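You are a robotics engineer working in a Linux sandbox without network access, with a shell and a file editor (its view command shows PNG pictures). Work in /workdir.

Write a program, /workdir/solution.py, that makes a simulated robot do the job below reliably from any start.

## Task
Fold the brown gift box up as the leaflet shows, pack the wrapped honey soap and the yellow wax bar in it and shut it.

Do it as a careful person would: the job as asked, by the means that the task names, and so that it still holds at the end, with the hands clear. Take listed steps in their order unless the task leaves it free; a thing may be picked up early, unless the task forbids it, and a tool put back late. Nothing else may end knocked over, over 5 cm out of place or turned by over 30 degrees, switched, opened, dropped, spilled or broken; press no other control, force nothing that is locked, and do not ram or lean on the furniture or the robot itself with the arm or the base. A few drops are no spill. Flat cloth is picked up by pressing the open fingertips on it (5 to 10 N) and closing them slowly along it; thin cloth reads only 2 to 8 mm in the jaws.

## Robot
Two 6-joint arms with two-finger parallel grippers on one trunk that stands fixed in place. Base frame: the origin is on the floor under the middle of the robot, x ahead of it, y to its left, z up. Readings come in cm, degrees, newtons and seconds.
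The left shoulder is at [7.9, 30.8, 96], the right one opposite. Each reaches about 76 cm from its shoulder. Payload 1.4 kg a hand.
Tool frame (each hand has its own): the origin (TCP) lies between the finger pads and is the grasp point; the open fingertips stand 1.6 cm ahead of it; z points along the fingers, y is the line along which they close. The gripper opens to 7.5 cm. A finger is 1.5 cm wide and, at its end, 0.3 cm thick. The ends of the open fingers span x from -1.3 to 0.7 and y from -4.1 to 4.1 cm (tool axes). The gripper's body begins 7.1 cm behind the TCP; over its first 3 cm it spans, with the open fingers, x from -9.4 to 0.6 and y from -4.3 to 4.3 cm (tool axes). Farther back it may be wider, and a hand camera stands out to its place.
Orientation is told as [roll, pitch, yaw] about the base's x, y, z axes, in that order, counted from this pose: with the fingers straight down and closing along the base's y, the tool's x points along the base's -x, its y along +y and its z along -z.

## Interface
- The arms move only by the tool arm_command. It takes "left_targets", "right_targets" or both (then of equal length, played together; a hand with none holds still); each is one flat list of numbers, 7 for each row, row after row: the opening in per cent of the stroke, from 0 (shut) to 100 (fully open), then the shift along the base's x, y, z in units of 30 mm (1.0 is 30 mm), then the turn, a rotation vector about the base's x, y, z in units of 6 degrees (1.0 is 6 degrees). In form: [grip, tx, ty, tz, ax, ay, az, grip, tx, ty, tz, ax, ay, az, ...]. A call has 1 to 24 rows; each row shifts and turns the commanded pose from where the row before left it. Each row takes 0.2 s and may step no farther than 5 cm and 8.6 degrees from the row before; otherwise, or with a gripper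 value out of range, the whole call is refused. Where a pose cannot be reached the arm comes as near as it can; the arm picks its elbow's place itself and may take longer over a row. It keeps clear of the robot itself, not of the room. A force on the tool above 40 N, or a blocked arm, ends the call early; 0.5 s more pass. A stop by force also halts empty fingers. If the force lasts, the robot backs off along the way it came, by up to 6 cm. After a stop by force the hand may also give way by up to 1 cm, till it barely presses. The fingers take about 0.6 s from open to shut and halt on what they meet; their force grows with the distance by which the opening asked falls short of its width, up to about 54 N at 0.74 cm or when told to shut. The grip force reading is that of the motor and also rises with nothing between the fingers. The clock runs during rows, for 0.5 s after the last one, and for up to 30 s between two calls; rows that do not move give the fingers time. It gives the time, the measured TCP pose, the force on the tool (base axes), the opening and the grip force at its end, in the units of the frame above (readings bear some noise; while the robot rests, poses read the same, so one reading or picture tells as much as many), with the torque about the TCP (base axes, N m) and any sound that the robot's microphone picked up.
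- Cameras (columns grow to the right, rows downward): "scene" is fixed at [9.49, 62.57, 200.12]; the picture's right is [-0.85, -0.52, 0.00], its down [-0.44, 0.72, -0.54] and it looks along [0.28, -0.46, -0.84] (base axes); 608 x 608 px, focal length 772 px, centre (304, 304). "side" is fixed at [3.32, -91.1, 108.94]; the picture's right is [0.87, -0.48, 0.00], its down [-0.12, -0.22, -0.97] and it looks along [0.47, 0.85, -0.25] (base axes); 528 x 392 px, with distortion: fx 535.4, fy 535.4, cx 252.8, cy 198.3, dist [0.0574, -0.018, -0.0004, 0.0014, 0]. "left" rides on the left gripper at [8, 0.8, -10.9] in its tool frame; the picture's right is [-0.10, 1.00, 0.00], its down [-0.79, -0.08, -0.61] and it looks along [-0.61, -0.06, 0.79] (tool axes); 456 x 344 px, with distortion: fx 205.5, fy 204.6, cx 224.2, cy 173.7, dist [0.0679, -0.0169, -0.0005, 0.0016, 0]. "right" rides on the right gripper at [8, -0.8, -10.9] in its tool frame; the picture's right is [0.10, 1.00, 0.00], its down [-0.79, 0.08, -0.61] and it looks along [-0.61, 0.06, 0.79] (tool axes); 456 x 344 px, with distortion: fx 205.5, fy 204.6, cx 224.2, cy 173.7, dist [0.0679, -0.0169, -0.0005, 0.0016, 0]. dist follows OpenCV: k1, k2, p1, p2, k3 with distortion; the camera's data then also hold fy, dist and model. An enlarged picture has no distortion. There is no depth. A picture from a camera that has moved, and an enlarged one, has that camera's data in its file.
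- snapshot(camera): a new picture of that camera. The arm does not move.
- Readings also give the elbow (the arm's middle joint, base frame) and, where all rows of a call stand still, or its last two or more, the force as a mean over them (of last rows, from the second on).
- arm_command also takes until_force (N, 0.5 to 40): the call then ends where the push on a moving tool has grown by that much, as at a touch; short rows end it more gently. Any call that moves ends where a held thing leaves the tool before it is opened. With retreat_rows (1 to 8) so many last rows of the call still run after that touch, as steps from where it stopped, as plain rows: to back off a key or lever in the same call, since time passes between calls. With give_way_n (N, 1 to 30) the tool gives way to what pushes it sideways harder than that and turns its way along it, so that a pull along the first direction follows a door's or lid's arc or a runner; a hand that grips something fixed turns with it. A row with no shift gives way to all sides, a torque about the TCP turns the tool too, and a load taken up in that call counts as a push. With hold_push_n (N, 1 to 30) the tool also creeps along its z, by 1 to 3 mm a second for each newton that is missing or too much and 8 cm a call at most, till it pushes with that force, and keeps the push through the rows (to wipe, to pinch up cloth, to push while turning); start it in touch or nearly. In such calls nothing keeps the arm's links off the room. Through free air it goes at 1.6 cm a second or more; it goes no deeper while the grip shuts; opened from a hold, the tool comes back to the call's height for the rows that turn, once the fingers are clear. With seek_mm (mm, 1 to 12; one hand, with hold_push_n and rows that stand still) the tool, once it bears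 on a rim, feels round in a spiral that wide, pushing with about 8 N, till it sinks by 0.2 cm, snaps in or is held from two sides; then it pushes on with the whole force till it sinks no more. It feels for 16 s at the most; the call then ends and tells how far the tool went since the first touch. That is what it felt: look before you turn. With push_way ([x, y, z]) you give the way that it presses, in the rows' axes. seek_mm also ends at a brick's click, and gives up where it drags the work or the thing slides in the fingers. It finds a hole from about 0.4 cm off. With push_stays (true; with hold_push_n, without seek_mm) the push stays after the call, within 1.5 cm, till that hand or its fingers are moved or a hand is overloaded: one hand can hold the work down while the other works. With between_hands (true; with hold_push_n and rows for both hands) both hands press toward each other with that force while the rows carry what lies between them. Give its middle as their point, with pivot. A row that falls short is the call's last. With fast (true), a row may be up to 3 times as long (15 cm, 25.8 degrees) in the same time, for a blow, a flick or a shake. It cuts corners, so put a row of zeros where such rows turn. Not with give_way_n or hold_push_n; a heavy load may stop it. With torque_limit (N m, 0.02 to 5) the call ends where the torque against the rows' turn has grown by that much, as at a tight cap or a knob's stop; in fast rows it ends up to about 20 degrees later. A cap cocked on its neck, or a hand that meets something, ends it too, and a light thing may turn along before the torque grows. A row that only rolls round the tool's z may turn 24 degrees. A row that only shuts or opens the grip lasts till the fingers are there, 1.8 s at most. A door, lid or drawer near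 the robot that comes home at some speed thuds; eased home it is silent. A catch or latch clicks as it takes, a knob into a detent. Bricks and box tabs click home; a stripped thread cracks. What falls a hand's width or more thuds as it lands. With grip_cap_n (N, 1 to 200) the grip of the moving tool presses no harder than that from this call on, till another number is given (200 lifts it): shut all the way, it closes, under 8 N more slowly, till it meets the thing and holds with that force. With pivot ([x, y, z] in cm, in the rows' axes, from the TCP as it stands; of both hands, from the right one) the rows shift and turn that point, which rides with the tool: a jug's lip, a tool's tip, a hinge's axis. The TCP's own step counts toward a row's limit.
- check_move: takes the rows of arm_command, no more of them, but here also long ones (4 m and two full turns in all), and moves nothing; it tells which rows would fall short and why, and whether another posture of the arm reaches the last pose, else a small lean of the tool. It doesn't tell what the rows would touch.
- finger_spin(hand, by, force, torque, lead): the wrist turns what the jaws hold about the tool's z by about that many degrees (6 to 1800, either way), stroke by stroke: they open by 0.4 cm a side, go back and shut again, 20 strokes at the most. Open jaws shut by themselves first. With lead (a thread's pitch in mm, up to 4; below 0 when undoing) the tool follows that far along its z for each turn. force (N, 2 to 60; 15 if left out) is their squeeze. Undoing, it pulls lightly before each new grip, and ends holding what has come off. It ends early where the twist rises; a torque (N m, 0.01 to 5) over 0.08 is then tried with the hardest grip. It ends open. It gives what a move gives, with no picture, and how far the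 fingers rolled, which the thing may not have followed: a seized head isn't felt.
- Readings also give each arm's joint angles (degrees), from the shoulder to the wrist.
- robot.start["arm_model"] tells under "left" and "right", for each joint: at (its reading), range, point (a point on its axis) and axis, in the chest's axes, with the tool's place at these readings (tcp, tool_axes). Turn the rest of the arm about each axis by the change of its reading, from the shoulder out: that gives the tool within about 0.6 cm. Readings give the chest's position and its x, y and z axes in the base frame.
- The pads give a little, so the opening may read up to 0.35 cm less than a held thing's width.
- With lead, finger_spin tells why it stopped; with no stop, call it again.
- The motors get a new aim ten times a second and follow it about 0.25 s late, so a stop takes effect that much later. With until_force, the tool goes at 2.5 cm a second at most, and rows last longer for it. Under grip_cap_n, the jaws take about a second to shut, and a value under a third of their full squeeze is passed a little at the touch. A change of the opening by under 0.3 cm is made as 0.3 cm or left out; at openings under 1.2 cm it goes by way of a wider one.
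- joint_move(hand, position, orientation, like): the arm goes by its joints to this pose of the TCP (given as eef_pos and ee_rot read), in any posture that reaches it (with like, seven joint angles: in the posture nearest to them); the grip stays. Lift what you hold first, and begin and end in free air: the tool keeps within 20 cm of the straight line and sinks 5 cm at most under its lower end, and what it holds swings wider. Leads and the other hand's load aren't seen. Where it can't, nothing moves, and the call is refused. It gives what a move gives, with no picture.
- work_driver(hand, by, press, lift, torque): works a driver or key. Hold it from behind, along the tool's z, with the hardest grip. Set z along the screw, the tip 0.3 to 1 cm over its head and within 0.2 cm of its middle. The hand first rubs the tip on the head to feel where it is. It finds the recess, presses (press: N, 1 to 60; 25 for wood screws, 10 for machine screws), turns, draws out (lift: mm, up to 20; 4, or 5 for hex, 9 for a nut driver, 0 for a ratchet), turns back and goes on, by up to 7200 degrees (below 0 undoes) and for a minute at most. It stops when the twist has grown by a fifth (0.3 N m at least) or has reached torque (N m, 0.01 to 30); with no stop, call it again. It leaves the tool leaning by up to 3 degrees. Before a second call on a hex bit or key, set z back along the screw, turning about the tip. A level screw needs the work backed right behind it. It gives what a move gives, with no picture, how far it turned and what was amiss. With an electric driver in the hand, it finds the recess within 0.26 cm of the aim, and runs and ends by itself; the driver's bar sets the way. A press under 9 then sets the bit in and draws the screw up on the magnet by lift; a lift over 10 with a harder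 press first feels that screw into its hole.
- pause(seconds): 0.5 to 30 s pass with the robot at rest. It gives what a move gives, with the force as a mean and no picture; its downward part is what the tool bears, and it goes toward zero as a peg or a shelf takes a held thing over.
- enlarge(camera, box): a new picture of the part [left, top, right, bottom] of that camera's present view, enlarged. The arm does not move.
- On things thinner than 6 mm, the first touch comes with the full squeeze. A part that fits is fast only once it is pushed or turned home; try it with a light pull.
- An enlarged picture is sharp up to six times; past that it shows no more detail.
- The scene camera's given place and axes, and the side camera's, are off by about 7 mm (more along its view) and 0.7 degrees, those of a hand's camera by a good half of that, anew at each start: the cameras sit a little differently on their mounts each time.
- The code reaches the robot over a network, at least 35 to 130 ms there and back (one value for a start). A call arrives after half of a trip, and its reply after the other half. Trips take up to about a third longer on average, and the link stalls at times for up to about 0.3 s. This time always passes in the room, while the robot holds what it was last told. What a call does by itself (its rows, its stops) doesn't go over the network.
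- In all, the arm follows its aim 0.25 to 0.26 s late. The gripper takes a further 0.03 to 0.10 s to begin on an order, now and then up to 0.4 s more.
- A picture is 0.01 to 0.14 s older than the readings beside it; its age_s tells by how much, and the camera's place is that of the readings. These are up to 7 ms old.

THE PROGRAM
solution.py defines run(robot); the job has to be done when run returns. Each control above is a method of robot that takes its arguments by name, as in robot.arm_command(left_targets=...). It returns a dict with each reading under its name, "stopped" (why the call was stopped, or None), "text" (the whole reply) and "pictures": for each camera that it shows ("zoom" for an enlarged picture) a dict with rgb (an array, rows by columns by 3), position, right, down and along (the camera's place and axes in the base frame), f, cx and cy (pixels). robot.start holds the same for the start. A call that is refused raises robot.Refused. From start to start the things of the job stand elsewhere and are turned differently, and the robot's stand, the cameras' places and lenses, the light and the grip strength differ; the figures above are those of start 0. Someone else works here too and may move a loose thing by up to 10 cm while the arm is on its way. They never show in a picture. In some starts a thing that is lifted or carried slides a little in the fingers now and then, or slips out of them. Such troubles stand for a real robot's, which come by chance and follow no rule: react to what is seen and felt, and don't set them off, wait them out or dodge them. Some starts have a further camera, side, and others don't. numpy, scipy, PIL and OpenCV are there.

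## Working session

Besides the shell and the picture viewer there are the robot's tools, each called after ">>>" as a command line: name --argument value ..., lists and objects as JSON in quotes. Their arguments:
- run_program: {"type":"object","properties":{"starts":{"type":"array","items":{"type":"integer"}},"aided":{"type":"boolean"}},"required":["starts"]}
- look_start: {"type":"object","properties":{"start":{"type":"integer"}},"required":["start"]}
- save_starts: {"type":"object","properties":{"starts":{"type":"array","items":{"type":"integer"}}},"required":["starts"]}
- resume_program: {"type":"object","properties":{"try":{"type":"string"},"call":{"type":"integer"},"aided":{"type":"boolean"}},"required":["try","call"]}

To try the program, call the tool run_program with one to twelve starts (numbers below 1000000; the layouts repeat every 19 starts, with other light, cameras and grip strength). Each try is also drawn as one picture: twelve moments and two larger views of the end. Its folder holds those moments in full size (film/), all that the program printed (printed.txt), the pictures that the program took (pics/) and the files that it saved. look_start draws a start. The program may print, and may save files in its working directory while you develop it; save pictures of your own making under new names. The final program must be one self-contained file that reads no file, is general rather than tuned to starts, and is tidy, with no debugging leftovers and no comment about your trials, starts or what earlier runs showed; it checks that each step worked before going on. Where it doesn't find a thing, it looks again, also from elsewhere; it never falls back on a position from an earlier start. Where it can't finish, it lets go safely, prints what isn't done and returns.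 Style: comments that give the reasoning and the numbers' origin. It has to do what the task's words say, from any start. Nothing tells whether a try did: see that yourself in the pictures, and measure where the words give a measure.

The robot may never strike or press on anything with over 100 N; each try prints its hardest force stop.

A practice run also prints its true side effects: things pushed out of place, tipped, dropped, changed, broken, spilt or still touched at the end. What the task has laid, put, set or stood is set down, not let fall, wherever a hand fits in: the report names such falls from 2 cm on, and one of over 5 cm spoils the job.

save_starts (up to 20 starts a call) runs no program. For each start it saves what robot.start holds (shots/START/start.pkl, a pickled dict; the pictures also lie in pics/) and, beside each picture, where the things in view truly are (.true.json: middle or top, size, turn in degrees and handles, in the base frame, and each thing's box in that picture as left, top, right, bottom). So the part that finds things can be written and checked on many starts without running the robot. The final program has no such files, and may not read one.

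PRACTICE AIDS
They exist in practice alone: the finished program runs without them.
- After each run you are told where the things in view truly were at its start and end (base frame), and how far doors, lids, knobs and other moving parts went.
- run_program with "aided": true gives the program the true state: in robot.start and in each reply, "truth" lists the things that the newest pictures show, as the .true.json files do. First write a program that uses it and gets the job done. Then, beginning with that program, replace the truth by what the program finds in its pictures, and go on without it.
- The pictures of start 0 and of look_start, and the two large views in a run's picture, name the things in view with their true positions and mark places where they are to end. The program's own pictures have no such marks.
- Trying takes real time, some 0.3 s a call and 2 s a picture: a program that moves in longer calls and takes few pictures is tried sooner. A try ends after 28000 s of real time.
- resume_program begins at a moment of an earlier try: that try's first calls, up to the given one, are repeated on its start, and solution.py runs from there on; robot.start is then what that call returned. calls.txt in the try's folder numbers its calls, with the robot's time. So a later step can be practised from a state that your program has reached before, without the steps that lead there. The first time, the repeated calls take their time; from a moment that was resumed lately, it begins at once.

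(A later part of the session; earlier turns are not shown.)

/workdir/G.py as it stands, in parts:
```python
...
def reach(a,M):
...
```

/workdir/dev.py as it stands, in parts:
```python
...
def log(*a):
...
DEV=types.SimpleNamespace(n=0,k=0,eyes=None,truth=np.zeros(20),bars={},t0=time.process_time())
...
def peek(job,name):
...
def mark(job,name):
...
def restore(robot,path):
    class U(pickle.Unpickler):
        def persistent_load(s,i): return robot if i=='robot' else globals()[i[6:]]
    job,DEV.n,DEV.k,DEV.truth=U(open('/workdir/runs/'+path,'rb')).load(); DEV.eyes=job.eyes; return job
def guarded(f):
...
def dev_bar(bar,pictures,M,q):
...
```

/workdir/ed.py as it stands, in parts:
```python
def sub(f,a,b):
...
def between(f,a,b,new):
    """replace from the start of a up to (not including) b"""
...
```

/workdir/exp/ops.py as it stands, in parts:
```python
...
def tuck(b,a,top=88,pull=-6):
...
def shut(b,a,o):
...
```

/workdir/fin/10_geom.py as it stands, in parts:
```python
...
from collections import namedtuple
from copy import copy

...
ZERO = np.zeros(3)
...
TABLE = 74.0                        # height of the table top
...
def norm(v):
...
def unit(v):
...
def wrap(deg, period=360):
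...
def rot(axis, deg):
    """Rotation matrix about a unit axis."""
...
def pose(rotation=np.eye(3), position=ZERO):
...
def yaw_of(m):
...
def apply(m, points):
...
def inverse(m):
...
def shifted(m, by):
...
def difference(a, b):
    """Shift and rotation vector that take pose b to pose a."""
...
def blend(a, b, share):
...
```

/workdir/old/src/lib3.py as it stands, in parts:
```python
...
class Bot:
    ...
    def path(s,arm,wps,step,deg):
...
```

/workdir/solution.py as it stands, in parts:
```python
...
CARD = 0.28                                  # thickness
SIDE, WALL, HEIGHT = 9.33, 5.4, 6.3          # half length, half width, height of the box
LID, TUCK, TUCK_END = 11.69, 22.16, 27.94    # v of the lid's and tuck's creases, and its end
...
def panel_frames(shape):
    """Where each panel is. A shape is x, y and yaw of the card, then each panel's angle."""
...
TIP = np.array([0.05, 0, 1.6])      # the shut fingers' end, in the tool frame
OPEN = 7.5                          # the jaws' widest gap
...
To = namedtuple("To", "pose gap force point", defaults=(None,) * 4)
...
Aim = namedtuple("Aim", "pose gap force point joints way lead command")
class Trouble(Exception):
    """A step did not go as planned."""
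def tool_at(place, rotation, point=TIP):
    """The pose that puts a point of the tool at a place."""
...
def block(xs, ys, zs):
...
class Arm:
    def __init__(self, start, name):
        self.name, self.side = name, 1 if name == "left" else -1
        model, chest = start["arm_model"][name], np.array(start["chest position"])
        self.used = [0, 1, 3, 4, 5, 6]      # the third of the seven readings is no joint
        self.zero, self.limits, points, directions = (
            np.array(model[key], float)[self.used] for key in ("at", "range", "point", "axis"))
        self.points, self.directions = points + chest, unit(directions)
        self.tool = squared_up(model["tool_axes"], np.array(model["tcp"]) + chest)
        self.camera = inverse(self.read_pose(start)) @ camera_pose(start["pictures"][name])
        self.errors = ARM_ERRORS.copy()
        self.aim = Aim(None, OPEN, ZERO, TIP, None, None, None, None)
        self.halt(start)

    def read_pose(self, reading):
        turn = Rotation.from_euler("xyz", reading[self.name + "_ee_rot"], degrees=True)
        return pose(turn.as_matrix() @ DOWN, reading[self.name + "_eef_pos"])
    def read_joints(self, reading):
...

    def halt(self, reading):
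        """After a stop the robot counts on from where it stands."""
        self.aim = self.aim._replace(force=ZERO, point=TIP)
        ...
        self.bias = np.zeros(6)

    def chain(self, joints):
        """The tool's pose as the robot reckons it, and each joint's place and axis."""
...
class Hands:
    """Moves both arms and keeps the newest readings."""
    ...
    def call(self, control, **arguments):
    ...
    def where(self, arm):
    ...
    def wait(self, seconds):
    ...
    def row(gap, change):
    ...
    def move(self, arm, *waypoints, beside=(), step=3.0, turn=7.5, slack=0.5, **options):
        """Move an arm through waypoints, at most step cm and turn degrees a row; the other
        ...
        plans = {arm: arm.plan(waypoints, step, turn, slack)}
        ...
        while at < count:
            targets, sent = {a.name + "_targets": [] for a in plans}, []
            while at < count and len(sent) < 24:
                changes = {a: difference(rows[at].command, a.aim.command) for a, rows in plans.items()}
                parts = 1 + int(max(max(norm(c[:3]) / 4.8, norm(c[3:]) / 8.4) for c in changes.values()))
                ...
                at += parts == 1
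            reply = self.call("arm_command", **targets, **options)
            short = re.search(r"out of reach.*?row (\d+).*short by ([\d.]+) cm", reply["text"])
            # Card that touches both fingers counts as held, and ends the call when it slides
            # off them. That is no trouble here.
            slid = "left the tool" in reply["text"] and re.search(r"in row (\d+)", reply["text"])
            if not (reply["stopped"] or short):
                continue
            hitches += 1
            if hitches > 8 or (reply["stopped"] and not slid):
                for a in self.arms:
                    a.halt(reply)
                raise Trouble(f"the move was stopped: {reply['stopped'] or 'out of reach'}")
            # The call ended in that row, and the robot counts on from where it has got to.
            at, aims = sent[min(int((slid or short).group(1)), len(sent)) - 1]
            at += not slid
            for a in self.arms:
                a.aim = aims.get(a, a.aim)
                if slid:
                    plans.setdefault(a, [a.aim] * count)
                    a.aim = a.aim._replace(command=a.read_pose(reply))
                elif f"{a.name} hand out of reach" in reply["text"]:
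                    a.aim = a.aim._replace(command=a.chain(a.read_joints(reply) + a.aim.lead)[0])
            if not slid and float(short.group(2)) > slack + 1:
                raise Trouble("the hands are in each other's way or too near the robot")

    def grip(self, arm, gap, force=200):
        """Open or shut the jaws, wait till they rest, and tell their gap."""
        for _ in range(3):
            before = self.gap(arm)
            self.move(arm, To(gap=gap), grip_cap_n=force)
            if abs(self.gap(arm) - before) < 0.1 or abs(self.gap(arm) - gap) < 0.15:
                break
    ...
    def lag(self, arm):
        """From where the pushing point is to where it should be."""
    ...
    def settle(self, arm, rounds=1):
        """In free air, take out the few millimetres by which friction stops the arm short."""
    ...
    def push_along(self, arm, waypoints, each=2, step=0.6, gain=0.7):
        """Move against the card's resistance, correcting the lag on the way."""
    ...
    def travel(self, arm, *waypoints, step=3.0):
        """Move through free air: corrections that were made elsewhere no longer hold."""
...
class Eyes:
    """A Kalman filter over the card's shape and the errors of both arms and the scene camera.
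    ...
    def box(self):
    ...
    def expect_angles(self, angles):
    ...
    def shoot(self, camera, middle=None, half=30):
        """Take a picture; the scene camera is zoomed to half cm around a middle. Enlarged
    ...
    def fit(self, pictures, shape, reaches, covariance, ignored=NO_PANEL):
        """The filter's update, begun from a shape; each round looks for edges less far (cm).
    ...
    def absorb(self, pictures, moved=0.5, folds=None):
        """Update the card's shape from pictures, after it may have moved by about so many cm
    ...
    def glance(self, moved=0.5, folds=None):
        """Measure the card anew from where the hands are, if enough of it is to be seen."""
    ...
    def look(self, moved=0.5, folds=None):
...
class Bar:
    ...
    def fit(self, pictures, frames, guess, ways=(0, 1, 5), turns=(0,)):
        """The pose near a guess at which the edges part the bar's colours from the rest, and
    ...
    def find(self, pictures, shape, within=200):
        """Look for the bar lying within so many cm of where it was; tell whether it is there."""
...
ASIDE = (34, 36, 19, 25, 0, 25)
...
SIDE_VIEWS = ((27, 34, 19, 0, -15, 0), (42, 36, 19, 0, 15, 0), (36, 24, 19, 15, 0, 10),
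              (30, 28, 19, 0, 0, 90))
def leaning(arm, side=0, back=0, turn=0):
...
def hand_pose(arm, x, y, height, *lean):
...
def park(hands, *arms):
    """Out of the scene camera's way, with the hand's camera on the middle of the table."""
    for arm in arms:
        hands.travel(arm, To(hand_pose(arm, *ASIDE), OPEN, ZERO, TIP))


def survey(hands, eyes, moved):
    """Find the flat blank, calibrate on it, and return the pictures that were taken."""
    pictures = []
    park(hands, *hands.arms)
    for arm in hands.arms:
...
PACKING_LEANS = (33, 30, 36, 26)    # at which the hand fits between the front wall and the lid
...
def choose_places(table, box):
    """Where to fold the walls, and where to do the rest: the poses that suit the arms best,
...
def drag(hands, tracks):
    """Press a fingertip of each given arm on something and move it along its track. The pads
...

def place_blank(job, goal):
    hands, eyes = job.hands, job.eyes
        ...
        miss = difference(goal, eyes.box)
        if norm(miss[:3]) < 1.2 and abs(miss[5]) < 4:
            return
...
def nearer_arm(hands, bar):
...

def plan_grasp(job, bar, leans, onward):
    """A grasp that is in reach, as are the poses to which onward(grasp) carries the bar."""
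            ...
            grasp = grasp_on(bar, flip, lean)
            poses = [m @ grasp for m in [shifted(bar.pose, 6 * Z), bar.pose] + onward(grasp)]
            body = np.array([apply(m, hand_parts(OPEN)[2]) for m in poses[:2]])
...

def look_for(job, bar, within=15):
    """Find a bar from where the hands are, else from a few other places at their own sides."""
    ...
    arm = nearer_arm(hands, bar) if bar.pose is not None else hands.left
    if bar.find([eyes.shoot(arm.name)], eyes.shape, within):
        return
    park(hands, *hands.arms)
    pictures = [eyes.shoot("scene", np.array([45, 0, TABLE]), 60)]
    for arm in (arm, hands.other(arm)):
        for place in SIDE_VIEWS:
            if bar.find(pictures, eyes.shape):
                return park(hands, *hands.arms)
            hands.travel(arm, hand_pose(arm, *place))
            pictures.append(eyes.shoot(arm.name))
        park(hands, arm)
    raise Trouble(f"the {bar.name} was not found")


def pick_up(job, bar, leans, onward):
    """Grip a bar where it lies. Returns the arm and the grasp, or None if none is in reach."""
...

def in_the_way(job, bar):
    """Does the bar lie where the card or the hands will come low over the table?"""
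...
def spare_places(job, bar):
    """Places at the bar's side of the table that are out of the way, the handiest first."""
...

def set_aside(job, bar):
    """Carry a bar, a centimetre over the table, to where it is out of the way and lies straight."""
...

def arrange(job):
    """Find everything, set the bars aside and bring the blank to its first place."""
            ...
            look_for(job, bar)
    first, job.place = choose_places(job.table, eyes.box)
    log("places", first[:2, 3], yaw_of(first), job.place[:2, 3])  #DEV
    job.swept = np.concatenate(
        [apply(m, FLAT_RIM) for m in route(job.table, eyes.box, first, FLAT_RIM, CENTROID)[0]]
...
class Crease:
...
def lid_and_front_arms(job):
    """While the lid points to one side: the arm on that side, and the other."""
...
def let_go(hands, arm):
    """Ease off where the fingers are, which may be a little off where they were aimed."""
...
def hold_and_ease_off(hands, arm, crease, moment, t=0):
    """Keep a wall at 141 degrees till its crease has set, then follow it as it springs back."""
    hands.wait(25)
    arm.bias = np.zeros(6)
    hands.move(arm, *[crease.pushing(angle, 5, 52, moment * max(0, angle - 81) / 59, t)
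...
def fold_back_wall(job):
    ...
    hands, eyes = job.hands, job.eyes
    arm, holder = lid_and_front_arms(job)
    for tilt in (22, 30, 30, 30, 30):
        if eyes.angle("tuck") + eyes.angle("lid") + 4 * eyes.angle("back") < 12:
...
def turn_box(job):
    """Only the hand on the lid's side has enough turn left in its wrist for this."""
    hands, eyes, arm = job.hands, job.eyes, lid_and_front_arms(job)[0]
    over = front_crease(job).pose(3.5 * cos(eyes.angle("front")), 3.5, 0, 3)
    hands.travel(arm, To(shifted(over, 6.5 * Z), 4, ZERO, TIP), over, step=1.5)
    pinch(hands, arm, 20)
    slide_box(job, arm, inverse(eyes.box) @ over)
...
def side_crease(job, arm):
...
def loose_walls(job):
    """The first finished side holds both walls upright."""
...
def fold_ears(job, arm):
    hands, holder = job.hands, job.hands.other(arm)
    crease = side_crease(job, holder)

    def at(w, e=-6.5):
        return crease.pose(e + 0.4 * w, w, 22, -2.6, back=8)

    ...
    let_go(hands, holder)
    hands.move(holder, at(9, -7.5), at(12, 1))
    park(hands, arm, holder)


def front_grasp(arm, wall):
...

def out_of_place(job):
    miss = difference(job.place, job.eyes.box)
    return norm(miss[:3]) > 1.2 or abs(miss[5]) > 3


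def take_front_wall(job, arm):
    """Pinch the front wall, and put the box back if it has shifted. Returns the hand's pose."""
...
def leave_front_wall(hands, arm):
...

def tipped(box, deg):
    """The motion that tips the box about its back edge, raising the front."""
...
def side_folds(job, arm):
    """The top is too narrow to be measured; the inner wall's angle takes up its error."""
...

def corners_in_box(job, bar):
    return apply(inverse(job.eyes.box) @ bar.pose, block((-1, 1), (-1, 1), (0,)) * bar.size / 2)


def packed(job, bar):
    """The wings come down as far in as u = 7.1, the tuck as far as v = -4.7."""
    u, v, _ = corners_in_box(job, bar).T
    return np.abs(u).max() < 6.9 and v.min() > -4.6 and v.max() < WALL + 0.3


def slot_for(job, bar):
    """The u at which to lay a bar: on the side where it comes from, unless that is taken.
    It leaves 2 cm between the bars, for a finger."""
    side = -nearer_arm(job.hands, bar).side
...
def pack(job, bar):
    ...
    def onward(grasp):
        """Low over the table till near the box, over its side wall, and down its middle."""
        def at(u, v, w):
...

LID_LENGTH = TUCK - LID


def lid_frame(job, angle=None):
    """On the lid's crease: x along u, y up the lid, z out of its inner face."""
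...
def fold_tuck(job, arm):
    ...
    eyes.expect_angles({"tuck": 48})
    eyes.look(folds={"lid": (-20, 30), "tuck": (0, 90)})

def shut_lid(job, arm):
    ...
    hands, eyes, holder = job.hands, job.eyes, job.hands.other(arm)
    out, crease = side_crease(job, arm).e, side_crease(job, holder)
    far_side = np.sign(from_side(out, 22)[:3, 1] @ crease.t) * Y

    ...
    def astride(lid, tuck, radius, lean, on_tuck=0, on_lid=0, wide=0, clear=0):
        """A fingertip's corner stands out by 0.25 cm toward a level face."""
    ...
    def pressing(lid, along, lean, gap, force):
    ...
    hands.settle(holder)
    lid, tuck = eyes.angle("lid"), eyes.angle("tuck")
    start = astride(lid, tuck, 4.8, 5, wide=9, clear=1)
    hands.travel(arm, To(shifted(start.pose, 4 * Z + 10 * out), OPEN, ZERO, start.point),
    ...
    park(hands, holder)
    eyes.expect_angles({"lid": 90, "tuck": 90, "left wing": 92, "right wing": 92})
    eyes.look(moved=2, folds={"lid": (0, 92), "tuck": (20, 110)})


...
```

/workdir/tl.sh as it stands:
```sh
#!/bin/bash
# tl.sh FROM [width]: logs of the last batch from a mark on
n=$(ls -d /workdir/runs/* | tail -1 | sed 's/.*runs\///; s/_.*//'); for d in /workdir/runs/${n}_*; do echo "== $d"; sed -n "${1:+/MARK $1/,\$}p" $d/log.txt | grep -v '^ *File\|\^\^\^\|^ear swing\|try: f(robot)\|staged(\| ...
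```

```bash
cd /workdir; cat ed.py; cat > /tmp/e.py <<'E'
import sys; sys.path.insert(0,'/workdir')
from ed import *
# --- arms
sub('30','''        self.aim = Aim(None, OPEN, ZERO, TIP, None, None, None, None)
        self.halt(start)
''','''        self.aim = Aim(None, OPEN, ZERO, TIP, None, None, None, None)
        self.halt(start)
        self.stopped = False    # since a stop, the commanded pose is known only roughly
        self.trail = []         # the poses through which a bar in the jaws has come
''')
sub('30','''    def halt(self, reading):
''','''    def recount(self, reading):
        """In free air the command lies just the friction's lag beyond the reading."""
        self.aim = self.aim._replace(command=self.chain(self.read_joints(reading) + self.aim.lead)[0])

    def halt(self, reading):
''')
sub('30','''            targets, sent = {a.name + "_targets": [] for a in plans}, []
''','''            targets, sent = {a.name + "_targets": [] for a in plans}, []
            before = [a.aim for a in self.arms]
''')
between('30','            reply = self.call("arm_command", **targets, **options)','    def grip(','''            try:
                reply = self.call("arm_command", **targets, **options)
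            except self.robot.Refused as refusal:
                self.left.aim, self.right.aim = before
                raise Trouble(f"the move was refused: {refusal}")
            short = re.search(r"out of reach.*?row (\\d+).*short by ([\\d.]+) cm", reply["text"])
            if not (reply["stopped"] or short):
                continue
            # Card that touches both fingers counts as held, and ends the call when it slides
            # off them. That is no trouble, as it is with a bar.
            slid = not arm.trail and "left the tool" in reply["text"] and re.search(r"in row (\\d+)", reply["text"])
            hitches += 1
            self.left.stopped = self.right.stopped = True
            if hitches > 8 or (reply["stopped"] and not slid):
                for a in self.arms:
                    a.halt(reply)
                raise Trouble(f"the move was stopped: {reply['stopped'] or 'out of reach'}")
            # The call ended in that row, and the robot counts on from where it has got to.
            at, aims = sent[min(int((slid or short).group(1)), len(sent)) - 1]
            at += not slid
            for a in self.arms:
                a.aim = aims.get(a, a.aim)
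                if slid:
                    plans.setdefault(a, [a.aim] * count)
                    a.aim = a.aim._replace(command=a.read_pose(reply))
                elif f"{a.name} hand out of reach" in reply["text"]:
                    a.recount(reply)
            if not slid and float(short.group(2)) > slack + 1:
                raise Trouble("the hands are in each other's way or too near the robot")

''')
sub('50','''        hands.travel(arm, To(hand_pose(arm, *ASIDE), OPEN, ZERO, TIP))
''','''        hands.travel(arm, To(hand_pose(arm, *ASIDE), OPEN, ZERO, TIP))
        if arm.stopped:
            log("recount", arm.name, hands.lag(arm))  #DEV
            if norm(hands.lag(arm)) > 0.3:
                arm.recount(hands.reading)
            arm.stopped = False
''')
# --- bars
between('55','def pick_up(','def in_the_way(','''def pick_up(job, bar, leans, onward, gap=OPEN):
    """Grip a bar where it lies. Returns the arm and the grasp, or None if none is in reach."""
    hands = job.hands
    for _ in range(4):
        arm, before = nearer_arm(hands, bar), bar.pose
        grasp = plan_grasp(job, bar, leans, onward)
        if grasp is None:
            return None
        # Someone may move the bar meanwhile, so look again from right above it. In the box
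        # it can't be seen well from there, but it can't have gone far either.
        hover = shifted(bar.pose @ grasp, 7 * Z)
        arch = min(8, norm(difference(hover, arm.aim.pose)[:2]) / 2)
        hands.travel(arm, To(blend(arm.aim.pose, shifted(hover, arch * Z), 0.7), gap, ZERO, TIP), hover)
        if not in_box(job, bar):
            look_for(job, bar)
        if bar.pose[:3, 0] @ before[:3, 0] < 0:
            bar.pose = bar.pose @ pose(rot(Z, 180))
        miss = difference(shifted(bar.pose @ grasp, 7 * Z), arm.aim.pose)
        if norm(miss[:3]) > 1.5 or norm(miss[3:]) > 12:
            continue
        hands.move(arm, shifted(bar.pose @ grasp, 2.5 * Z), step=1.5)
        hands.settle(arm)
        hands.move(arm, bar.pose @ grasp, step=0.8)
        hands.settle(arm)
        if abs(hands.grip(arm, 0, 20) - bar.size[1]) < 0.6:
            arm.trail = [arm.aim.pose]
            return arm, grasp
        let_loose(hands, arm, gap)
        look_for(job, bar)
    raise Trouble(f"the {bar.name} could not be gripped")


def carry(job, arm, bar, grasp, places, step):
    """Take the bar in the jaws through these places."""
    for place in places:
        job.hands.move(arm, place @ grasp, step=step)
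        if job.hands.gap(arm) < bar.size[1] - 0.6:
            raise Trouble(f"the {bar.name} slipped out")
        arm.trail.append(arm.aim.pose)
        bar.pose = place
    job.hands.settle(arm)


def grasp_now(job, arm, bar, grasp, picture):
    """Measure how the bar lies in the fingers: it may have slid along them or swung."""
    tool = job.hands.where(arm)
    seen, quality = bar.fit([picture], panel_frames(job.eyes.shape), tool @ inverse(grasp), ways=(0, 2, 4))
    dev_bar(bar, [picture], seen, quality)  #DEV
    log("in hand", difference(grasp @ inverse(tool) @ seen, np.eye(4)))  #DEV
    return inverse(seen) @ tool if quality > 0.75 else grasp


def let_loose(hands, arm, gap):
    arm.trail = []
    hands.grip(arm, min(gap, OPEN))
    hands.travel(arm, shifted(arm.aim.pose, 7 * Z), step=1.5)


''')
between('55','def set_aside(','def arrange(','''def draw_aside(job, bar):
    """Where a bar can't be gripped, draw it toward the hand's side with a fingertip on its top."""
    arm, top = nearer_arm(job.hands, bar), apply(bar.pose, bar.size * Z / 2)
    pull = unit((np.array([42, 32 * arm.side, 0]) - top) * (1, 1, 0))
    drag(job.hands, {arm: top + np.arange(0, 10, 1.2)[:, None] * pull})
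    bar.pose = shifted(bar.pose, 8 * pull)
    look_for(job, bar)
    park(job.hands, arm)


def set_aside(job, bar):
    """Carry a bar, a centimetre over the table, to where it is out of the way and lies straight."""
    hands = job.hands
    place = next(spare_places(job, bar), None)
    if place is None:
        raise Trouble(f"there is no room for the {bar.name}")

    def onward(grasp):
        goal = place @ pose(rot(Z, 0 if grasp[1, 1] > 0 else 180))
        return [shifted(blend(bar.pose, goal, share), Z) for share in np.linspace(0, 1, 5)] + [goal]

    held = pick_up(job, bar, (12, 0, 24, 32), onward)
    if not held:
        return draw_aside(job, bar)
    arm, grasp = held
    *over, goal = onward(grasp)
    carry(job, arm, bar, grasp, over, 2)
    grasp = grasp_now(job, arm, bar, grasp, job.eyes.shoot(arm.name))
    carry(job, arm, bar, grasp, [goal], 0.4)
    let_loose(hands, arm, bar.size[1] + 1.6)
    look_for(job, bar)
    park(hands, arm)


''')
sub('55','''def plan_grasp(job, bar, leans, onward):''','''def corners_in_box(job, bar):
    """The u and v of a bar's four corners."""
    return apply(inverse(job.eyes.box) @ bar.pose, block((-1, 1), (-1, 1), (0,)) * bar.size / 2)[:, :2]


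def in_box(job, bar):
    return bool(job.locked) and (np.abs(corners_in_box(job, bar).mean(axis=0)) < (SIDE, WALL)).all()


def plan_grasp(job, bar, leans, onward):''')
sub('55','[shifted(bar.pose, 6 * Z), bar.pose]','[shifted(bar.pose, 7 * Z), bar.pose]')
sub('55','''    first, job.place = choose_places(job.table, eyes.box)
''','''    first, job.place = choose_places(job.table, eyes.box)
    job.first_place = first
''')
sub('55','''    if bar.find([eyes.shoot(arm.name)], eyes.shape, within):
        return
    park(hands, *hands.arms)
    pictures = [eyes.shoot("scene", np.array([45, 0, TABLE]), 60)]
    for arm in (arm, hands.other(arm)):
        for place in SIDE_VIEWS:
''','''    if bar.find([eyes.shoot(arm.name)], eyes.shape, within):
        return
    park(hands, *hands.arms)
    pictures = [eyes.shoot("scene", np.array([45, 0, TABLE]), 60)]
    for arm in (arm, hands.other(arm)):
        for place in SIDE_VIEWS + (box_view(job, arm),) * bool(job.locked):
''')
sub('55','''            pictures.append(eyes.shoot(arm.name))
        park(hands, arm)
    raise Trouble(f"the {bar.name} was not found")
''','''            pictures.append(eyes.shoot(arm.name))
        park(hands, arm)
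    if not bar.find(pictures, eyes.shape):
        raise Trouble(f"the {bar.name} was not found")
''')
sub('55','''def look_for(job, bar, within=15):''','''def box_view(job, arm):
    """From here the hand's camera sees the whole floor of the box, and the hand clears the lid."""
    return job.eyes.box[0, 3] - 2.5, arm.side * job.eyes.box[1, 3] + 6, 12, 8, 10, 85


def look_for(job, bar, within=15):''')
# --- sides
sub('65','''def out_of_place(job):
    miss = difference(job.place, job.eyes.box)
    return norm(miss[:3]) > 1.2 or abs(miss[5]) > 3
''','''def out_of_place(job, leeway=1):
    miss = difference(job.place, job.eyes.box)
    return norm(miss[:3]) > 1.2 * leeway or abs(miss[5]) > 3 * leeway
''')
sub('65','''def tipped(box, deg):''','''def put_back(job):
    """Before work for which the front wall is not taken anyway: put a shifted box back."""
    if out_of_place(job, 1.7):
        arm = job.hands.left if job.eyes.box[1, 3] > 0 else job.hands.right
        take_front_wall(job, arm)
        leave_front_wall(job.hands, arm)
        job.eyes.look(moved=1.5, folds=loose_walls(job))


def tipped(box, deg):''')
sub('65','''    hands, holder = job.hands, job.hands.other(arm)
    crease = side_crease(job, holder)

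    def at(w, e=-6.5):''','''    hands, holder = job.hands, job.hands.other(arm)
    put_back(job)
    crease = side_crease(job, holder)

    def at(w, e=-6.5):''')
sub('65','''    hands.move(holder, at(9, -7.5), at(12, 1))
    park(hands, arm, holder)
''','''    hands.move(holder, at(9, -7.5), at(12, 1))
    park(hands, arm, holder)
    job.eyes.look(folds=loose_walls(job))
''')
sub('60','''    hands, eyes, arm = job.hands, job.eyes, lid_and_front_arms(job)[0]
''','''    hands, eyes, arm = job.hands, job.eyes, lid_and_front_arms(job)[0]
    if abs(wrap(yaw_of(eyes.box) - yaw_of(job.place))) < 25:
        return put_back(job)
''')
sub('60','''    arm, holder = lid_and_front_arms(job)
    for tilt in''','''    if eyes.angle("back") < 10:
        place_blank(job, job.first_place, leeway=2)
    arm, holder = lid_and_front_arms(job)
    for tilt in''')
sub('55','def place_blank(job, goal):','def place_blank(job, goal, leeway=1):')
sub('55','if norm(miss[:3]) < 1.2 and abs(miss[5]) < 4:','if norm(miss[:3]) < 1.2 * leeway and abs(miss[5]) < 4 * leeway:')
E
python3 /tmp/e.py
cat > fin/70_pack.py <<'E'
# ======================================================================================
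# Packing. The bars lie side by side, front to back, clear of the wings and the tuck.
# ======================================================================================

def packed(job, bar):
    """The wings come down as far in as u = 7.1, the tuck as far as v = -4.7."""
    u, v = corners_in_box(job, bar).T
    return bar in job.laid_in and np.abs(u).max() < 6.9 and v.min() > -4.7 and v.max() < WALL + 1


def slot_for(job, bar):
    """The u at which to lay a bar: on the side where it comes from, unless that is taken.
    It leaves 2 cm between the bars, for a finger."""
    side = -nearer_arm(job.hands, bar).side
    for other in job.bars:
        if other is not bar and in_box(job, other):
            side = -np.sign(corners_in_box(job, other)[:, 0].mean())
    return side * (5.35 - bar.size[1] / 2)


def look_in_box(job, arm, bars):
    hands, eyes = job.hands, job.eyes
    hands.travel(arm, To(hand_pose(arm, *box_view(job, arm)), OPEN))
    eyes.glance()
    missing = [bar for bar in bars if not bar.find(eyes.pictures, eyes.shape, within=12)]
    park(hands, arm)
    for bar in missing:
        look_for(job, bar)


def pack(job, bar):
    hands, eyes = job.hands, job.eyes
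    job.laid_in.discard(bar)
    put_back(job)
    u, side, inside = slot_for(job, bar), nearer_arm(hands, bar).side, in_box(job, bar)
    if not inside and (np.abs(corners_in_box(job, bar)) - (SIDE, WALL)).max(axis=1).min() < 5:
        return draw_aside(job, bar)     # there is no room for a finger between it and the box

    def way(grasp):
        """Low over the table till near the box, over its side wall, and down its middle."""
        return [eyes.box @ pose(rot(Z, 90 if grasp[1, 1] > 0 else -90), (u, v, w + bar.size[2] / 2))
                for u, v, w in ((-side * 21, -1.5, 1), (-side * 19, -1.5, 8), (slot, -1.5, 8), (slot, 0, 7.6),
                                (slot, 0, 1.2), (slot, 0.35, 0.8), (slot, 0.35, CARD))]

    def onward(grasp):
        return [shifted(bar.pose, Z)] + way(grasp)[4 * inside:]

    def look_again(grasp):
        eyes.glance()
        return grasp_now(job, arm, bar, grasp, eyes.pictures[hands.arms.index(arm)])

    held = pick_up(job, bar, PACKING_LEANS, onward, bar.size[1] + 1.4 if inside else OPEN)
    if not held:
        return set_aside(job, bar)
    arm, grasp = held
    carry(job, arm, bar, grasp, onward(grasp)[:2], 2)
    if not inside:
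        grasp = look_again(grasp)
        carry(job, arm, bar, grasp, way(grasp)[1:4], 2)
        grasp = look_again(grasp)
    carry(job, arm, bar, grasp, way(grasp)[4:6], 1)
    carry(job, arm, bar, grasp, way(grasp)[6:], 0.3)
    arm.trail = []
    hands.grip(arm, bar.size[1] + 1)
    job.laid_in.add(bar)
    hands.travel(arm, *[place @ grasp for place in way(grasp)[4:1:-1]], step=1.5)
    hands.travel(arm, shifted(arm.aim.pose, 4 * Z + 6 * side * Y))
    look_in_box(job, arm, job.laid_in)
    eyes.look()


E
python3 - <<'E'
import sys; sys.path.insert(0,'/workdir')
from ed import *
sub('70','u, side, inside = slot_for','slot, side, inside = slot_for')
between('75','    lid, tuck = eyes.angle("lid"), eyes.angle("tuck")\n    start = astride','    hands.wait(25)\n    let_go','''    start = astride(eyes.angle("lid"), eyes.angle("tuck"), 4.8, 5, wide=9, clear=1)
    hands.travel(arm, To(shifted(start.pose, 4 * Z + 10 * out), OPEN, ZERO, start.point),
                 shifted(start.pose, 3 * Z), start, step=2)
    hands.settle(arm)
    # Pushing the tuck bends the lid's crease by up to 10 degrees as well.
    lid = min(eyes.angle("lid"), 38)
    hands.push_along(arm, [astride(lid + 5, 60, 4.8, 5, 1.3, wide=9), astride(lid + 8, 72, 4.8, 5, 2.5, wide=9),
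                           astride(lid + 9, 85, 4.7, 5, 3.5, wide=9), astride(lid + 9, 98, 4.5, 3, 4, wide=3),
                           astride(lid + 10, 110, 4.2, 0, 4.3, wide=0.5)], each=1, gain=0.5)
    hands.move(holder, To(force=-1.5 * crease.t))
    # The tuck's edge passes the front wall's top at a lid angle of 58 degrees. At 114 degrees
    # the tuck rests on the wings, and then it clears that wall by 0.8 cm.
    hands.push_along(arm, [astride(*row) for row in (
        (22, 114, 4.2, 2, 3.5, 1.5), (35, 115, 4.2, 8, 3.5, 2), (46, 116, 4.2, 14, 3.5, 2.5),
        (55, 116, 4.1, 18, 3.5, 3), (62, 114, 3.9, 20, 3.5, 3), (67, 113, 3.7, 20, 3, 3.5))
        if row[0] > lid + 5], each=1, gain=0.5)
    peek(job, "lid67")  #DEV
    # The near finger lets go, and rises clear of the front wall before it opens wide.
    gap = arm.aim.gap
    along = apply(inverse(lid_frame(job, 67)) @ arm.aim.pose, TIP + gap / 2 * far_side)[1]
    arm.bias = np.zeros(6)
    hands.move(arm, pressing(67, along, 20, gap + 0.5, 4.5))
    hands.move(holder, To(force=ZERO))
    hands.move(arm, pressing(69, along, 2, gap + 0.8, 5), pressing(71, along, 2, OPEN, 5), step=0.6, turn=4)
    peek(job, "opened")  #DEV
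    hands.push_along(arm, [pressing(angle, along + 0.5, 2, OPEN, force)
                           for angle, force in ((78, 5), (85, 5), (91, 8))], each=1, gain=0.5)
''')
sub('75','''    eyes.expect_angles({"lid": 90, "tuck": 90, "left wing": 92, "right wing": 92})
    eyes.look(moved=2, folds={"lid": (0, 92), "tuck": (20, 110)})
''','''    eyes.expect_angles({"lid": 90, "tuck": 90})
    eyes.look(moved=2, folds=LID_FOLDS)


def press_lid(job, arm):
    """Press a lid home whose tuck is inside, with one fingertip near its front edge."""
    hands, eyes = job.hands, job.eyes

    def at(lid, clear=0):
        return tool_at(apply(lid_frame(job, lid), (0, 8.5, -0.3)) + clear * Z, leaning(arm, 10))

    hands.travel(arm, To(at(70, 6), 0, ZERO, TIP), at(eyes.angle("lid"), 1))
    hands.move(arm, at(90), To(force=-9 * Z), step=0.4)
    hands.wait(30)
    let_go(hands, arm)
    hands.move(arm, at(90, 7), step=0.8)
    park(hands, arm)
    eyes.expect_angles({"lid": 90, "tuck": 90})
    eyes.look(moved=1, folds=LID_FOLDS)
''')
sub('75','''LID_LENGTH = TUCK - LID
''','''LID_LENGTH = TUCK - LID
LID_FOLDS = {"lid": (-10, 92), "tuck": (0, 116)}
''')
sub('75','''    out, crease = side_crease(job, arm).e, side_crease(job, holder)
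    far_side''','''    if eyes.angle("lid") > 66:
        return press_lid(job, arm)
    put_back(job)
    out, crease = side_crease(job, arm).e, side_crease(job, holder)
    far_side''')
sub('75','eyes.look(folds={"lid": (-20, 30), "tuck": (0, 90)})','eyes.look(folds=LID_FOLDS)')
E
cat > fin/90_run.py <<'E'
# ======================================================================================
# The job: the leaflet's steps in their order, each checked and, if need be, done again.
# ======================================================================================

# What a step is called, what does it, what tells that it is done, and what looks anew at
# all that it may have moved.
Step = namedtuple("Step", "name do done review")


class Job:
    def __init__(self, robot):
        self.hands = Hands(robot)
        self.eyes = Eyes(self.hands)
        self.table = self.first_place = self.place = self.swept = None
        self.bars, self.laid_in = [], set()
        self.locked = []        # the arms on whose sides the wall has clicked home


def withdraw(job):
    """Get both hands out of whatever they were doing, dropping nothing."""
    hands = job.hands
    for arm in hands.arms:
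        let_go(hands, arm)
        trail, arm.trail = arm.trail, []
        if trail and hands.gap(arm) > 1:     # a bar is still held: take it back and lay it down
            hands.travel(arm, *trail[::-1], step=1)
        if hands.gap(arm) > arm.aim.gap + 0.1:
            hands.grip(arm, min(hands.gap(arm) + 1.4, OPEN))
    for arm in hands.arms:
        tool = arm.aim.pose
        if norm(difference(tool, hand_pose(arm, *ASIDE))[:3]) > 3:
            # Back along the fingers, then up over the standing lid, which is 22 cm high.
            back = shifted(tool, -8 * tool[:3, 2])
            hands.travel(arm, back, shifted(back, max(0, TABLE + 25 - back[2, 3]) * Z), step=1.5)
        park(hands, arm)


def find_box(job, folds):
    """Look for the box from the parking places and, failing that, from others."""
    hands = job.hands
    for place in (ASIDE, *SIDE_VIEWS):
        for arm in hands.arms:
            hands.travel(arm, hand_pose(arm, *place))
        if job.eyes.glance(3, folds) or job.eyes.absorb(job.eyes.pictures, 30, folds):
            return park(hands, *hands.arms)
    raise Trouble("the box was not found")


def steps(job):
    eyes, left, right = job.eyes, job.hands.left, job.hands.right

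    def folding(name, do, least, *panels, **loose):
        """Done when these panels stand at least at that angle."""
        folds = {**loose, **{panel: (0, 115) for panel in panels}}
        return Step(name, do, lambda: all(eyes.angle(panel) > least for panel in panels),
                    lambda: find_box(job, {**loose_walls(job), **folds}))

    def packing(bar):
        def review():
            find_box(job, {})
            look_for(job, bar)
        return Step(f"pack the {bar.name}", partial(pack, job, bar), partial(packed, job, bar), review)

    # The least angles lie some 15 degrees under those at which a well folded panel stays.
    yield Step("lay the blank out", partial(arrange, job), lambda: not eyes.calibrating, lambda: None)
    yield folding("fold the back wall", partial(fold_back_wall, job), 60, "back", front=(0, 0), tuck=(0, 50))
    yield folding("fold the front wall", partial(fold_front_wall, job), 66, "front")
    yield Step("turn the box", partial(turn_box, job), lambda: not out_of_place(job, 1.7),
               lambda: find_box(job, loose_walls(job)))
    for arm in (right, left):
        yield folding(f"fold the {arm.name} ears", partial(fold_ears, job, arm), 68,
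                      f"{arm.name} front ear", f"{arm.name} back ear")
    for arm in (right, left):
        yield Step(f"lock the {arm.name} side", partial(fold_side, job, arm), lambda: arm in job.locked,
                   lambda: find_box(job, side_folds(job, arm)))
    yield from map(packing, job.bars)
    for arm in (right, left):
        yield folding(f"fold the {arm.name} wing", partial(fold_wing, job, arm), 88, f"{arm.name} wing")
    yield folding("fold the tuck", partial(fold_tuck, job, left), 36, "tuck", lid=(-10, 40))
    yield Step("shut the lid", partial(shut_lid, job, left),
               lambda: eyes.angle("lid") > 83 and eyes.angle("tuck") > 80, lambda: find_box(job, LID_FOLDS))


def attempt(job, step, tries=5):
    """Do a step till it is seen to be done. After any mishap, withdraw and look afresh."""
    upset = False
    for left in range(tries, -1, -1):
        try:
            if upset:
                withdraw(job)
                step.review()
                upset = False
            if step.done():
                return True
            if left:
                log("STEP", step.name, tries - left)  #DEV
                step.do()
        except Exception as mishap:
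            print(f"Trying to {step.name}: {mishap}.")
            dev_mishap(job, mishap)  #DEV
            upset = True
    return False


def run(robot):
    job = Job(robot)
    job = resumed(robot, job)  #DEV
    for step in steps(job):
        if skip_step():  #DEV
            continue  #DEV
        if not attempt(job, step):
            print(f"Not done: could not {step.name}; the steps after that were left undone.")
            log("GAVE UP", step.name)  #DEV
            try:
                withdraw(job)
            except Trouble as trouble:
                print(f"The hands could not be withdrawn: {trouble}.")
            return
        if end_step(job):  #DEV
            return  #DEV
    print("The box is folded, packed and shut.")
E
sed -i 's/^from copy import copy$/from copy import copy\nfrom functools import partial/' fin/10_geom.py
cat >> dev.py <<'E'
MARKS='A back front B earsR ears right tray soap packed wingR wings tuck shut'.split()
DEV.step=-1; DEV.skip=-1; DEV.stop=None
def resumed(robot,job):
    import glob
    DEV.eyes=job.eyes
    if robot.start['t']<1: return job
    p=np.array(robot.start['left_joint angles']+robot.start['right_joint angles'])
    for f in sorted(glob.glob('/workdir/runs/*/state_*.key'))[::-1]:
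        k=np.loadtxt(f)
        if abs(k[0]-robot.start['t'])<.6 and np.abs(k[1:]-p).max()<.31:
            old=restore(robot,f[14:-4]+'.pkl'); DEV.skip=MARKS.index(f.split('_')[-1][:-4])
            for k,v in vars(job).items(): vars(old).setdefault(k,v)
            for a in old.hands.arms: vars(a).setdefault('trail',[]); vars(a).setdefault('stopped',False)
            return old
def skip_step():
    DEV.step+=1; return DEV.step<=DEV.skip
def end_step(job):
    if MARKS[DEV.step]=='shut': job.hands.wait(10); peek(job,'end')
    mark(job,MARKS[DEV.step]); return MARKS[DEV.step]==DEV.stop
def dev_mishap(job,e):
    log('MISHAP',DEV.n,str(e) if isinstance(e,Trouble) else traceback.format_exc()[-700:]); peek(job,'mishap')
E
cat > mk.sh <<'E'
#!/bin/bash
# dev build: mk.sh [stop mark] [experiment file]
cd /workdir; cat fin/*.py dev.py $2 > solution.py; echo "DEV.stop='$1'; run=guarded(run)" >> solution.py; python3 -m py_compile solution.py
E
./mk.sh; python3 -m pyflakes solution.py 2>/dev/null | head
```

```text
def sub(f,a,b):
    f=f if '/' in f or f=='dev.py' else __import__('glob').glob('/workdir/fin/%s*'%f)[0]
    s=open(f).read(); assert s.count(a)==1,(f,a,s.count(a)); open(f,'w').write(s.replace(a,b))
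def between(f,a,b,new):
    """replace from the start of a up to (not including) b"""
    f=f if '/' in f or f=='dev.py' else __import__('glob').glob('/workdir/fin/%s*'%f)[0]
    s=open(f).read(); assert s.count(a)==1,(f,a,s.count(a)); i=s.index(a); j=s.index(b,i+1) if b else len(s); open(f,'w').write(s[:i]+new+s[j:])
```

>>> resume_program --try "071_start1" --call 432 --aided true

```text
start 1: the program ran to its end; ended at 746 s after 0 calls; force stops 0; side effects: none; picture: runs/074_start1/film.png
truly, at the start (base frame, cm): brown gift box middle [35.6, -8.9, 74.1], turned -98.0 degrees; wrapped honey soap middle [48.4, 18.2, 75.0], turned 131.0 degrees; brown gift box inside top [36.0, -9.0, 74.3], turned -98.0 degrees; yellow wax bar middle [48.1, -35.0, 74.8], turned -161.0 degrees; brown gift box right inner wall middle [33.0, -28.2, 74.1], turned to 0.0 degrees (shut 90.0, open 0.0); brown gift box left inner wall middle [38.2, 10.3, 74.1], turned to 0.0 degrees (shut 90.0, open 0.0); brown gift box right wall top middle [33.4, -24.8, 74.1], turned to 0.0 degrees (shut 90.0, open 0.0); brown gift box left wall top middle [37.7, 6.9, 74.1], turned to 0.0 degrees (shut 90.0, open 0.0); brown gift box right outer wall middle [33.9, -21.3, 74.1], turned to -0.0 degrees (shut 90.0, open 0.0); brown gift box left front ear middle [28.8, 3.5, 74.1], turned to -0.0 degrees (shut 90.0, open 0.0); brown gift box right front ear middle [25.7, -19.1, 74.1], turned to -0.0 degrees (shut 90.0, open 0.0); brown gift box right back ear middle [42.4, -21.3, 74.1], turned to 0.0 degrees (shut 90.0, open 0.0); brown gift box left outer wall middle [37.3, 3.5, 74.1], turned to -0.0 degrees (shut 90.0, open 0.0)
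truly, at the end (base frame, cm): brown gift box middle [37.9, -0.4, 74.1], turned -90.0 degrees; wrapped honey soap middle [39.9, 38.4, 75.0], turned 179.0 degrees; brown gift box inside top [38.3, -0.5, 74.3], turned -90.0 degrees; yellow wax bar middle [39.9, -39.0, 74.8], turned 179.0 degrees; brown gift box right lid wing middle [43.5, -11.0, 85.7], turned to 1.1 degrees (shut 90.0, open 0.0); brown gift box left lid wing middle [43.7, 10.0, 85.7], turned to 0.3 degrees (shut 90.0, open 0.0); brown gift box right wall top middle [37.8, -9.5, 80.5], turned to 83.0 degrees (shut 90.0, open 0.0); brown gift box left wall top middle [38.0, 8.6, 80.5], turned to 83.4 degrees (shut 90.0, open 0.0); brown gift box right outer wall middle [37.8, -9.8, 77.3], turned to 89.6 degrees (shut 90.0, open 0.0); brown gift box left outer wall middle [38.0, 8.9, 77.3], turned to 89.6 degrees (shut 90.0, open 0.0); brown gift box right inner wall middle [37.9, -9.1, 77.4], turned to 96.3 degrees (shut 90.0, open 0.0); brown gift box left front ear middle [35.0, 8.6, 77.2], turned to 89.5 degrees (shut 90.0, open 0.0); brown gift box left inner wall middle [38.0, 8.2, 77.4], turned to 95.9 degrees (shut 90.0, open 0.0); brown gift box left back ear middle [41.1, 8.5, 77.2], turned to 89.5 degrees (shut 90.0, open 0.0); brown gift box tuck flap middle [43.0, -0.5, 93.6], turned to 18.5 degrees (shut 90.0, open 0.0); brown gift box lid middle [43.6, -0.5, 85.7], turned to -1.4 degrees (shut 90.0, open 0.0)
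truly, parts that move: brown gift box right inner wall turns from 90 (shut) to 0 (open) degrees: 0 at the start, 0 to 96.3 on the way, 96.3 at the end; brown gift box left inner wall turns from 90 (shut) to 0 (open) degrees: 0 at the start, 0 to 95.9 on the way, 95.9 at the end; brown gift box right wall top turns from 90 (shut) to 0 (open) degrees: 0 at the start, 0 to 83 on the way, 83 at the end; brown gift box left wall top turns from 90 (shut) to 0 (open) degrees: 0 at the start, 0 to 83.4 on the way, 83.4 at the end; brown gift box right outer wall turns from 90 (shut) to 0 (open) degrees: -0 at the start, -0 to 89.6 on the way, 89.6 at the end; brown gift box left front ear turns from 90 (shut) to 0 (open) degrees: -0 at the start, -0 to 89.5 on the way, 89.5 at the end; brown gift box right front ear turns from 90 (shut) to 0 (open) degrees: -0 at the start, -0 to -0 on the way, -0 at the end; brown gift box right back ear turns from 90 (shut) to 0 (open) degrees: 0 at the start, 0 to 0 on the way, 0 at the end
```

```bash
cd /workdir; ./tl.sh "" 170
```

```text
== /workdir/runs/074_start1
Traceback (most recent call last):
KeyError: 'left'

END calls 0 cpu 0
```

```bash
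cd /workdir; python3 - <<'E'
import sys; sys.path.insert(0,'/workdir')
from ed import *
sub('90','    job = resumed(robot, job)  #DEV\n','')
between('dev.py','def resumed(','def skip_step','''def resumed(job,robot,plain=Job.__init__):
    import glob
    if robot.start['t']<1: plain(job,robot); DEV.eyes=job.eyes; return
    p=np.array(robot.start['left_joint angles']+robot.start['right_joint angles'])
    for f in sorted(glob.glob('/workdir/runs/*/state_*.key'))[::-1]:
        k=np.loadtxt(f)
        if abs(k[0]-robot.start['t'])<.6 and np.abs(k[1:]-p).max()<.31:
            old=restore(robot,f[14:-4]+'.pkl'); DEV.skip=MARKS.index(f.split('_')[-1][:-4])
            vars(job).update({'laid_in':set(),**vars(old)})
            for a in old.hands.arms: vars(a).setdefault('trail',[]); vars(a).setdefault('stopped',False)
            return
Job.__init__=resumed
''')
E
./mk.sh
```

```text
(no output)
```

>>> resume_program --try "071_start1" --call 432 --aided true

```text
start 1: the program ran to its end; ended at 1093 s after 218 calls; force stops 0; side effects: none; picture: runs/075_start1/film.png
truly, at the start (base frame, cm): brown gift box middle [35.6, -8.9, 74.1], turned -98.0 degrees; wrapped honey soap middle [48.4, 18.2, 75.0], turned 131.0 degrees; brown gift box inside top [36.0, -9.0, 74.3], turned -98.0 degrees; yellow wax bar middle [48.1, -35.0, 74.8], turned -161.0 degrees; brown gift box right inner wall middle [33.0, -28.2, 74.1], turned to 0.0 degrees (shut 90.0, open 0.0); brown gift box left inner wall middle [38.2, 10.3, 74.1], turned to 0.0 degrees (shut 90.0, open 0.0); brown gift box right wall top middle [33.4, -24.8, 74.1], turned to 0.0 degrees (shut 90.0, open 0.0); brown gift box left wall top middle [37.7, 6.9, 74.1], turned to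 0.0 degrees (shut 90.0, open 0.0); brown gift box right outer wall middle [33.9, -21.3, 74.1], turned to -0.0 degrees (shut 90.0, open 0.0); brown gift box left front ear middle [28.8, 3.5, 74.1], turned to -0.0 degrees (shut 90.0, open 0.0); brown gift box right front ear middle [25.7, -19.1, 74.1], turned to -0.0 degrees (shut 90.0, open 0.0); brown gift box right back ear middle [42.4, -21.3, 74.1], turned to 0.0 degrees (shut 90.0, open 0.0); brown gift box left outer wall middle [37.3, 3.5, 74.1], turned to -0.0 degrees (shut 90.0, open 0.0)
truly, at the end (base frame, cm): brown gift box middle [36.6, 0.1, 74.1], turned -91.0 degrees; wrapped honey soap middle [37.2, 3.0, 75.3], turned 179.0 degrees; yellow wax bar middle [37.4, -3.3, 75.1], turned 176.0 degrees; brown gift box left wall top middle [36.7, 9.1, 80.5], turned to 83.7 degrees (shut 90.0, open 0.0); brown gift box right wall top middle [36.5, -8.9, 80.5], turned to 82.5 degrees (shut 90.0, open 0.0); brown gift box left outer wall middle [36.7, 9.5, 77.3], turned to 89.6 degrees (shut 90.0, open 0.0); brown gift box left inner wall middle [36.7, 8.8, 77.4], turned to 95.6 degrees (shut 90.0, open 0.0); brown gift box right outer wall middle [36.5, -9.2, 77.3], turned to 89.6 degrees (shut 90.0, open 0.0); brown gift box left lid wing middle [36.8, 7.9, 77.9], turned to 99.9 degrees (shut 90.0, open 0.0); brown gift box right inner wall middle [36.5, -8.5, 77.4], turned to 96.8 degrees (shut 90.0, open 0.0); brown gift box right lid wing middle [36.6, -7.6, 78.0], turned to 102.9 degrees (shut 90.0, open 0.0); brown gift box lid middle [36.7, 0.1, 80.2], turned to 91.5 degrees (shut 90.0, open 0.0); brown gift box front wall middle [31.2, 0.2, 77.3], turned to 89.3 degrees (shut 90.0, open 0.0); brown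 gift box tuck flap middle [31.5, 0.2, 77.2], turned to 88.1 degrees (shut 90.0, open 0.0); brown gift box back wall middle [42.0, 0.0, 77.3], turned to 91.1 degrees (shut 90.0, open 0.0)
truly, parts that move: brown gift box right inner wall turns from 90 (shut) to 0 (open) degrees: 0 at the start, 0 to 96.8 on the way, 96.8 at the end; brown gift box left inner wall turns from 90 (shut) to 0 (open) degrees: 0 at the start, 0 to 95.9 on the way, 95.6 at the end; brown gift box right wall top turns from 90 (shut) to 0 (open) degrees: 0 at the start, 0 to 83 on the way, 82.5 at the end; brown gift box left wall top turns from 90 (shut) to 0 (open) degrees: 0 at the start, 0 to 83.7 on the way, 83.7 at the end; brown gift box right outer wall turns from 90 (shut) to 0 (open) degrees: -0 at the start, -0 to 89.6 on the way, 89.6 at the end; brown gift box left front ear turns from 90 (shut) to 0 (open) degrees: -0 at the start, -0 to 89.5 on the way, 89.5 at the end; brown gift box right front ear turns from 90 (shut) to 0 (open) degrees: -0 at the start, -0 to 89.5 on the way, 89.5 at the end; brown gift box right back ear turns from 90 (shut) to 0 (open) degrees: 0 at the start, 0 to 89.5 on the way, 89.5 at the end
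The box is folded, packed and shut.
```

```bash
cd /workdir; ./tl.sh "" 170
```

```text
== /workdir/runs/075_start1
STEP pack the soap 0
bar79 c435 soap l q0.87 at 40.0 39.1 1.0 -1 (err 0.1 0.8 0.0 -0)
fit80 c447 lrs q0.94/414 box 38.2 0.1 -91
bar81 c447 soap l q0.68 at 38.9 21.1 2.4 -0 (err 2.4 0.5 0.6 -0 tilt 1)
in hand 2.2 0.0 0.6 0.0 18.6 0.0
fit82 c454 lrs q0.89/424 box 38.2 0.1 -90
bar83 c454 soap l q0.00 at 38.9 2.8 9.7 -0 (err 0.8 0.5 1.1 1)
in hand 0.7 0.0 1.0 -0.0 21.6 0.0
fit84 c466 lrs q0.97/594 box 38.5 -0.6 -93
bar85 c466 soap lr q0.92 at 39.5 2.3 1.3 -2 (err 0.6 0.5 0.0 1)
fit86 c470 lrs q0.96/604 box 38.5 -0.6 -93
MARK soap call 470 t 783.90 cpu 2
STEP pack the wax bar 0
bar87 c473 wax  r q1.00 at 40.1 -38.9 0.8 0 (err 0.2 0.1 0.0 1)
fit88 c485 lrs q0.94/453 box 38.5 -0.7 -93
bar89 c485 wax  r q0.98 at 37.2 -21.5 1.2 -3 (err 1.3 0.3 -0.7 1)
in hand 1.1 -0.0 -0.6 -0.0 -4.2 0.0
fit90 c492 lrs q0.89/591 box 38.4 -0.7 -93
bar91 c492 wax  r q0.89 at 36.3 -4.1 9.4 -3 (err -0.9 0.3 0.6 1 tilt 4)
in hand -2.1 0.0 1.2 0.0 7.2 0.0
fit92 c504 lrs q0.98/617 box 39.2 -0.6 -90
bar93 c504 wax  srl q0.86 at 40.0 -3.9 1.1 -2 (err 0.1 0.5 0.0 1)
bar94 c504 soap rl q0.79 at 39.9 2.5 1.3 0 (err 0.2 0.6 0.0 0)
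bar95 c504 soap rl q0.60 at 39.9 3.4 1.3 53 (err 0.3 1.5 0.0 53)
bar96 c504 soap sr q0.28 at 46.0 -4.0 1.0 82 (err 6.4 -5.9 -0.2 82)
fit97 c508 lrs q0.97/608 box 39.3 -0.6 -90
MARK packed call 508 t 827.00 cpu 4
STEP fold the right wing 0
fit98 c521 lrs q0.95/344 box 37.7 0.3 -90
fit99 c525 lrs q0.90/334 box 37.8 0.2 -90
  lag 528 r 12.1 6.0 11.1 | 0.3 0.7 0.1
  lag 535 r 5.2 3.4 11.2 | -0.3 -0.6 -0.4
  lag 536 r 4.4 4.7 11.1 | -0.5 -0.6 -0.3
fit100 c548 lrs q0.96/609 box 37.8 0.2 -90 Rwi=102[103]
MARK wingR call 548 t 891.70 cpu 6
STEP fold the left wing 0
fit101 c558 lrs q0.93/366 box 37.7 0.2 -90
  lag 561 l -12.1 5.8 11.1 | -0.3 0.8 0.1
  lag 568 l -5.2 3.2 11.2 | 0.3 -0.6 -0.4
  lag 569 l -4.4 4.6 11.1 | 0.3 -0.5 -0.4
fit102 c581 lrs q0.95/568 box 37.8 0.1 -90 Lwi=99[100]
MARK wings call 581 t 953.00 cpu 7
STEP fold the tuck 0
fit103 c591 lrs q0.97/349 box 37.7 0.1 -90
fit104 c608 lrs q0.96/589 box 37.8 0.1 -91 lid=5[0] tuck=47[48]
MARK tuck call 608 t 1005.60 cpu 9
STEP shut the lid 0
  lag 618 l -0.0 0.0 14.8 | 0.2 -0.8 -0.4
PEEK lid67 628 37.6 -0.4 -91.0 0.0 front=90 back=90 lid=61 tuck=115 Rwi=103 Lwi=100
PEEK opened 634 37.3 -0.2 -91.0 0.0 front=89 back=91 lid=71 tuck=103 Rwi=103 Lwi=100
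  lag 635 l -0.0 0.1 8.5 | 0.2 0.7 0.7
fit105 c646 lrs q0.98/614 box 36.9 0.6 -91 lid=87[92] tuck=89[88]
PEEK end 650 36.6 0.1 -91.0 0.0 front=89 back=91 lid=92 tuck=88 Rwi=103 Lwi=100
MARK shut call 650 t 1093.20 cpu 11
END calls 650 cpu 11
```

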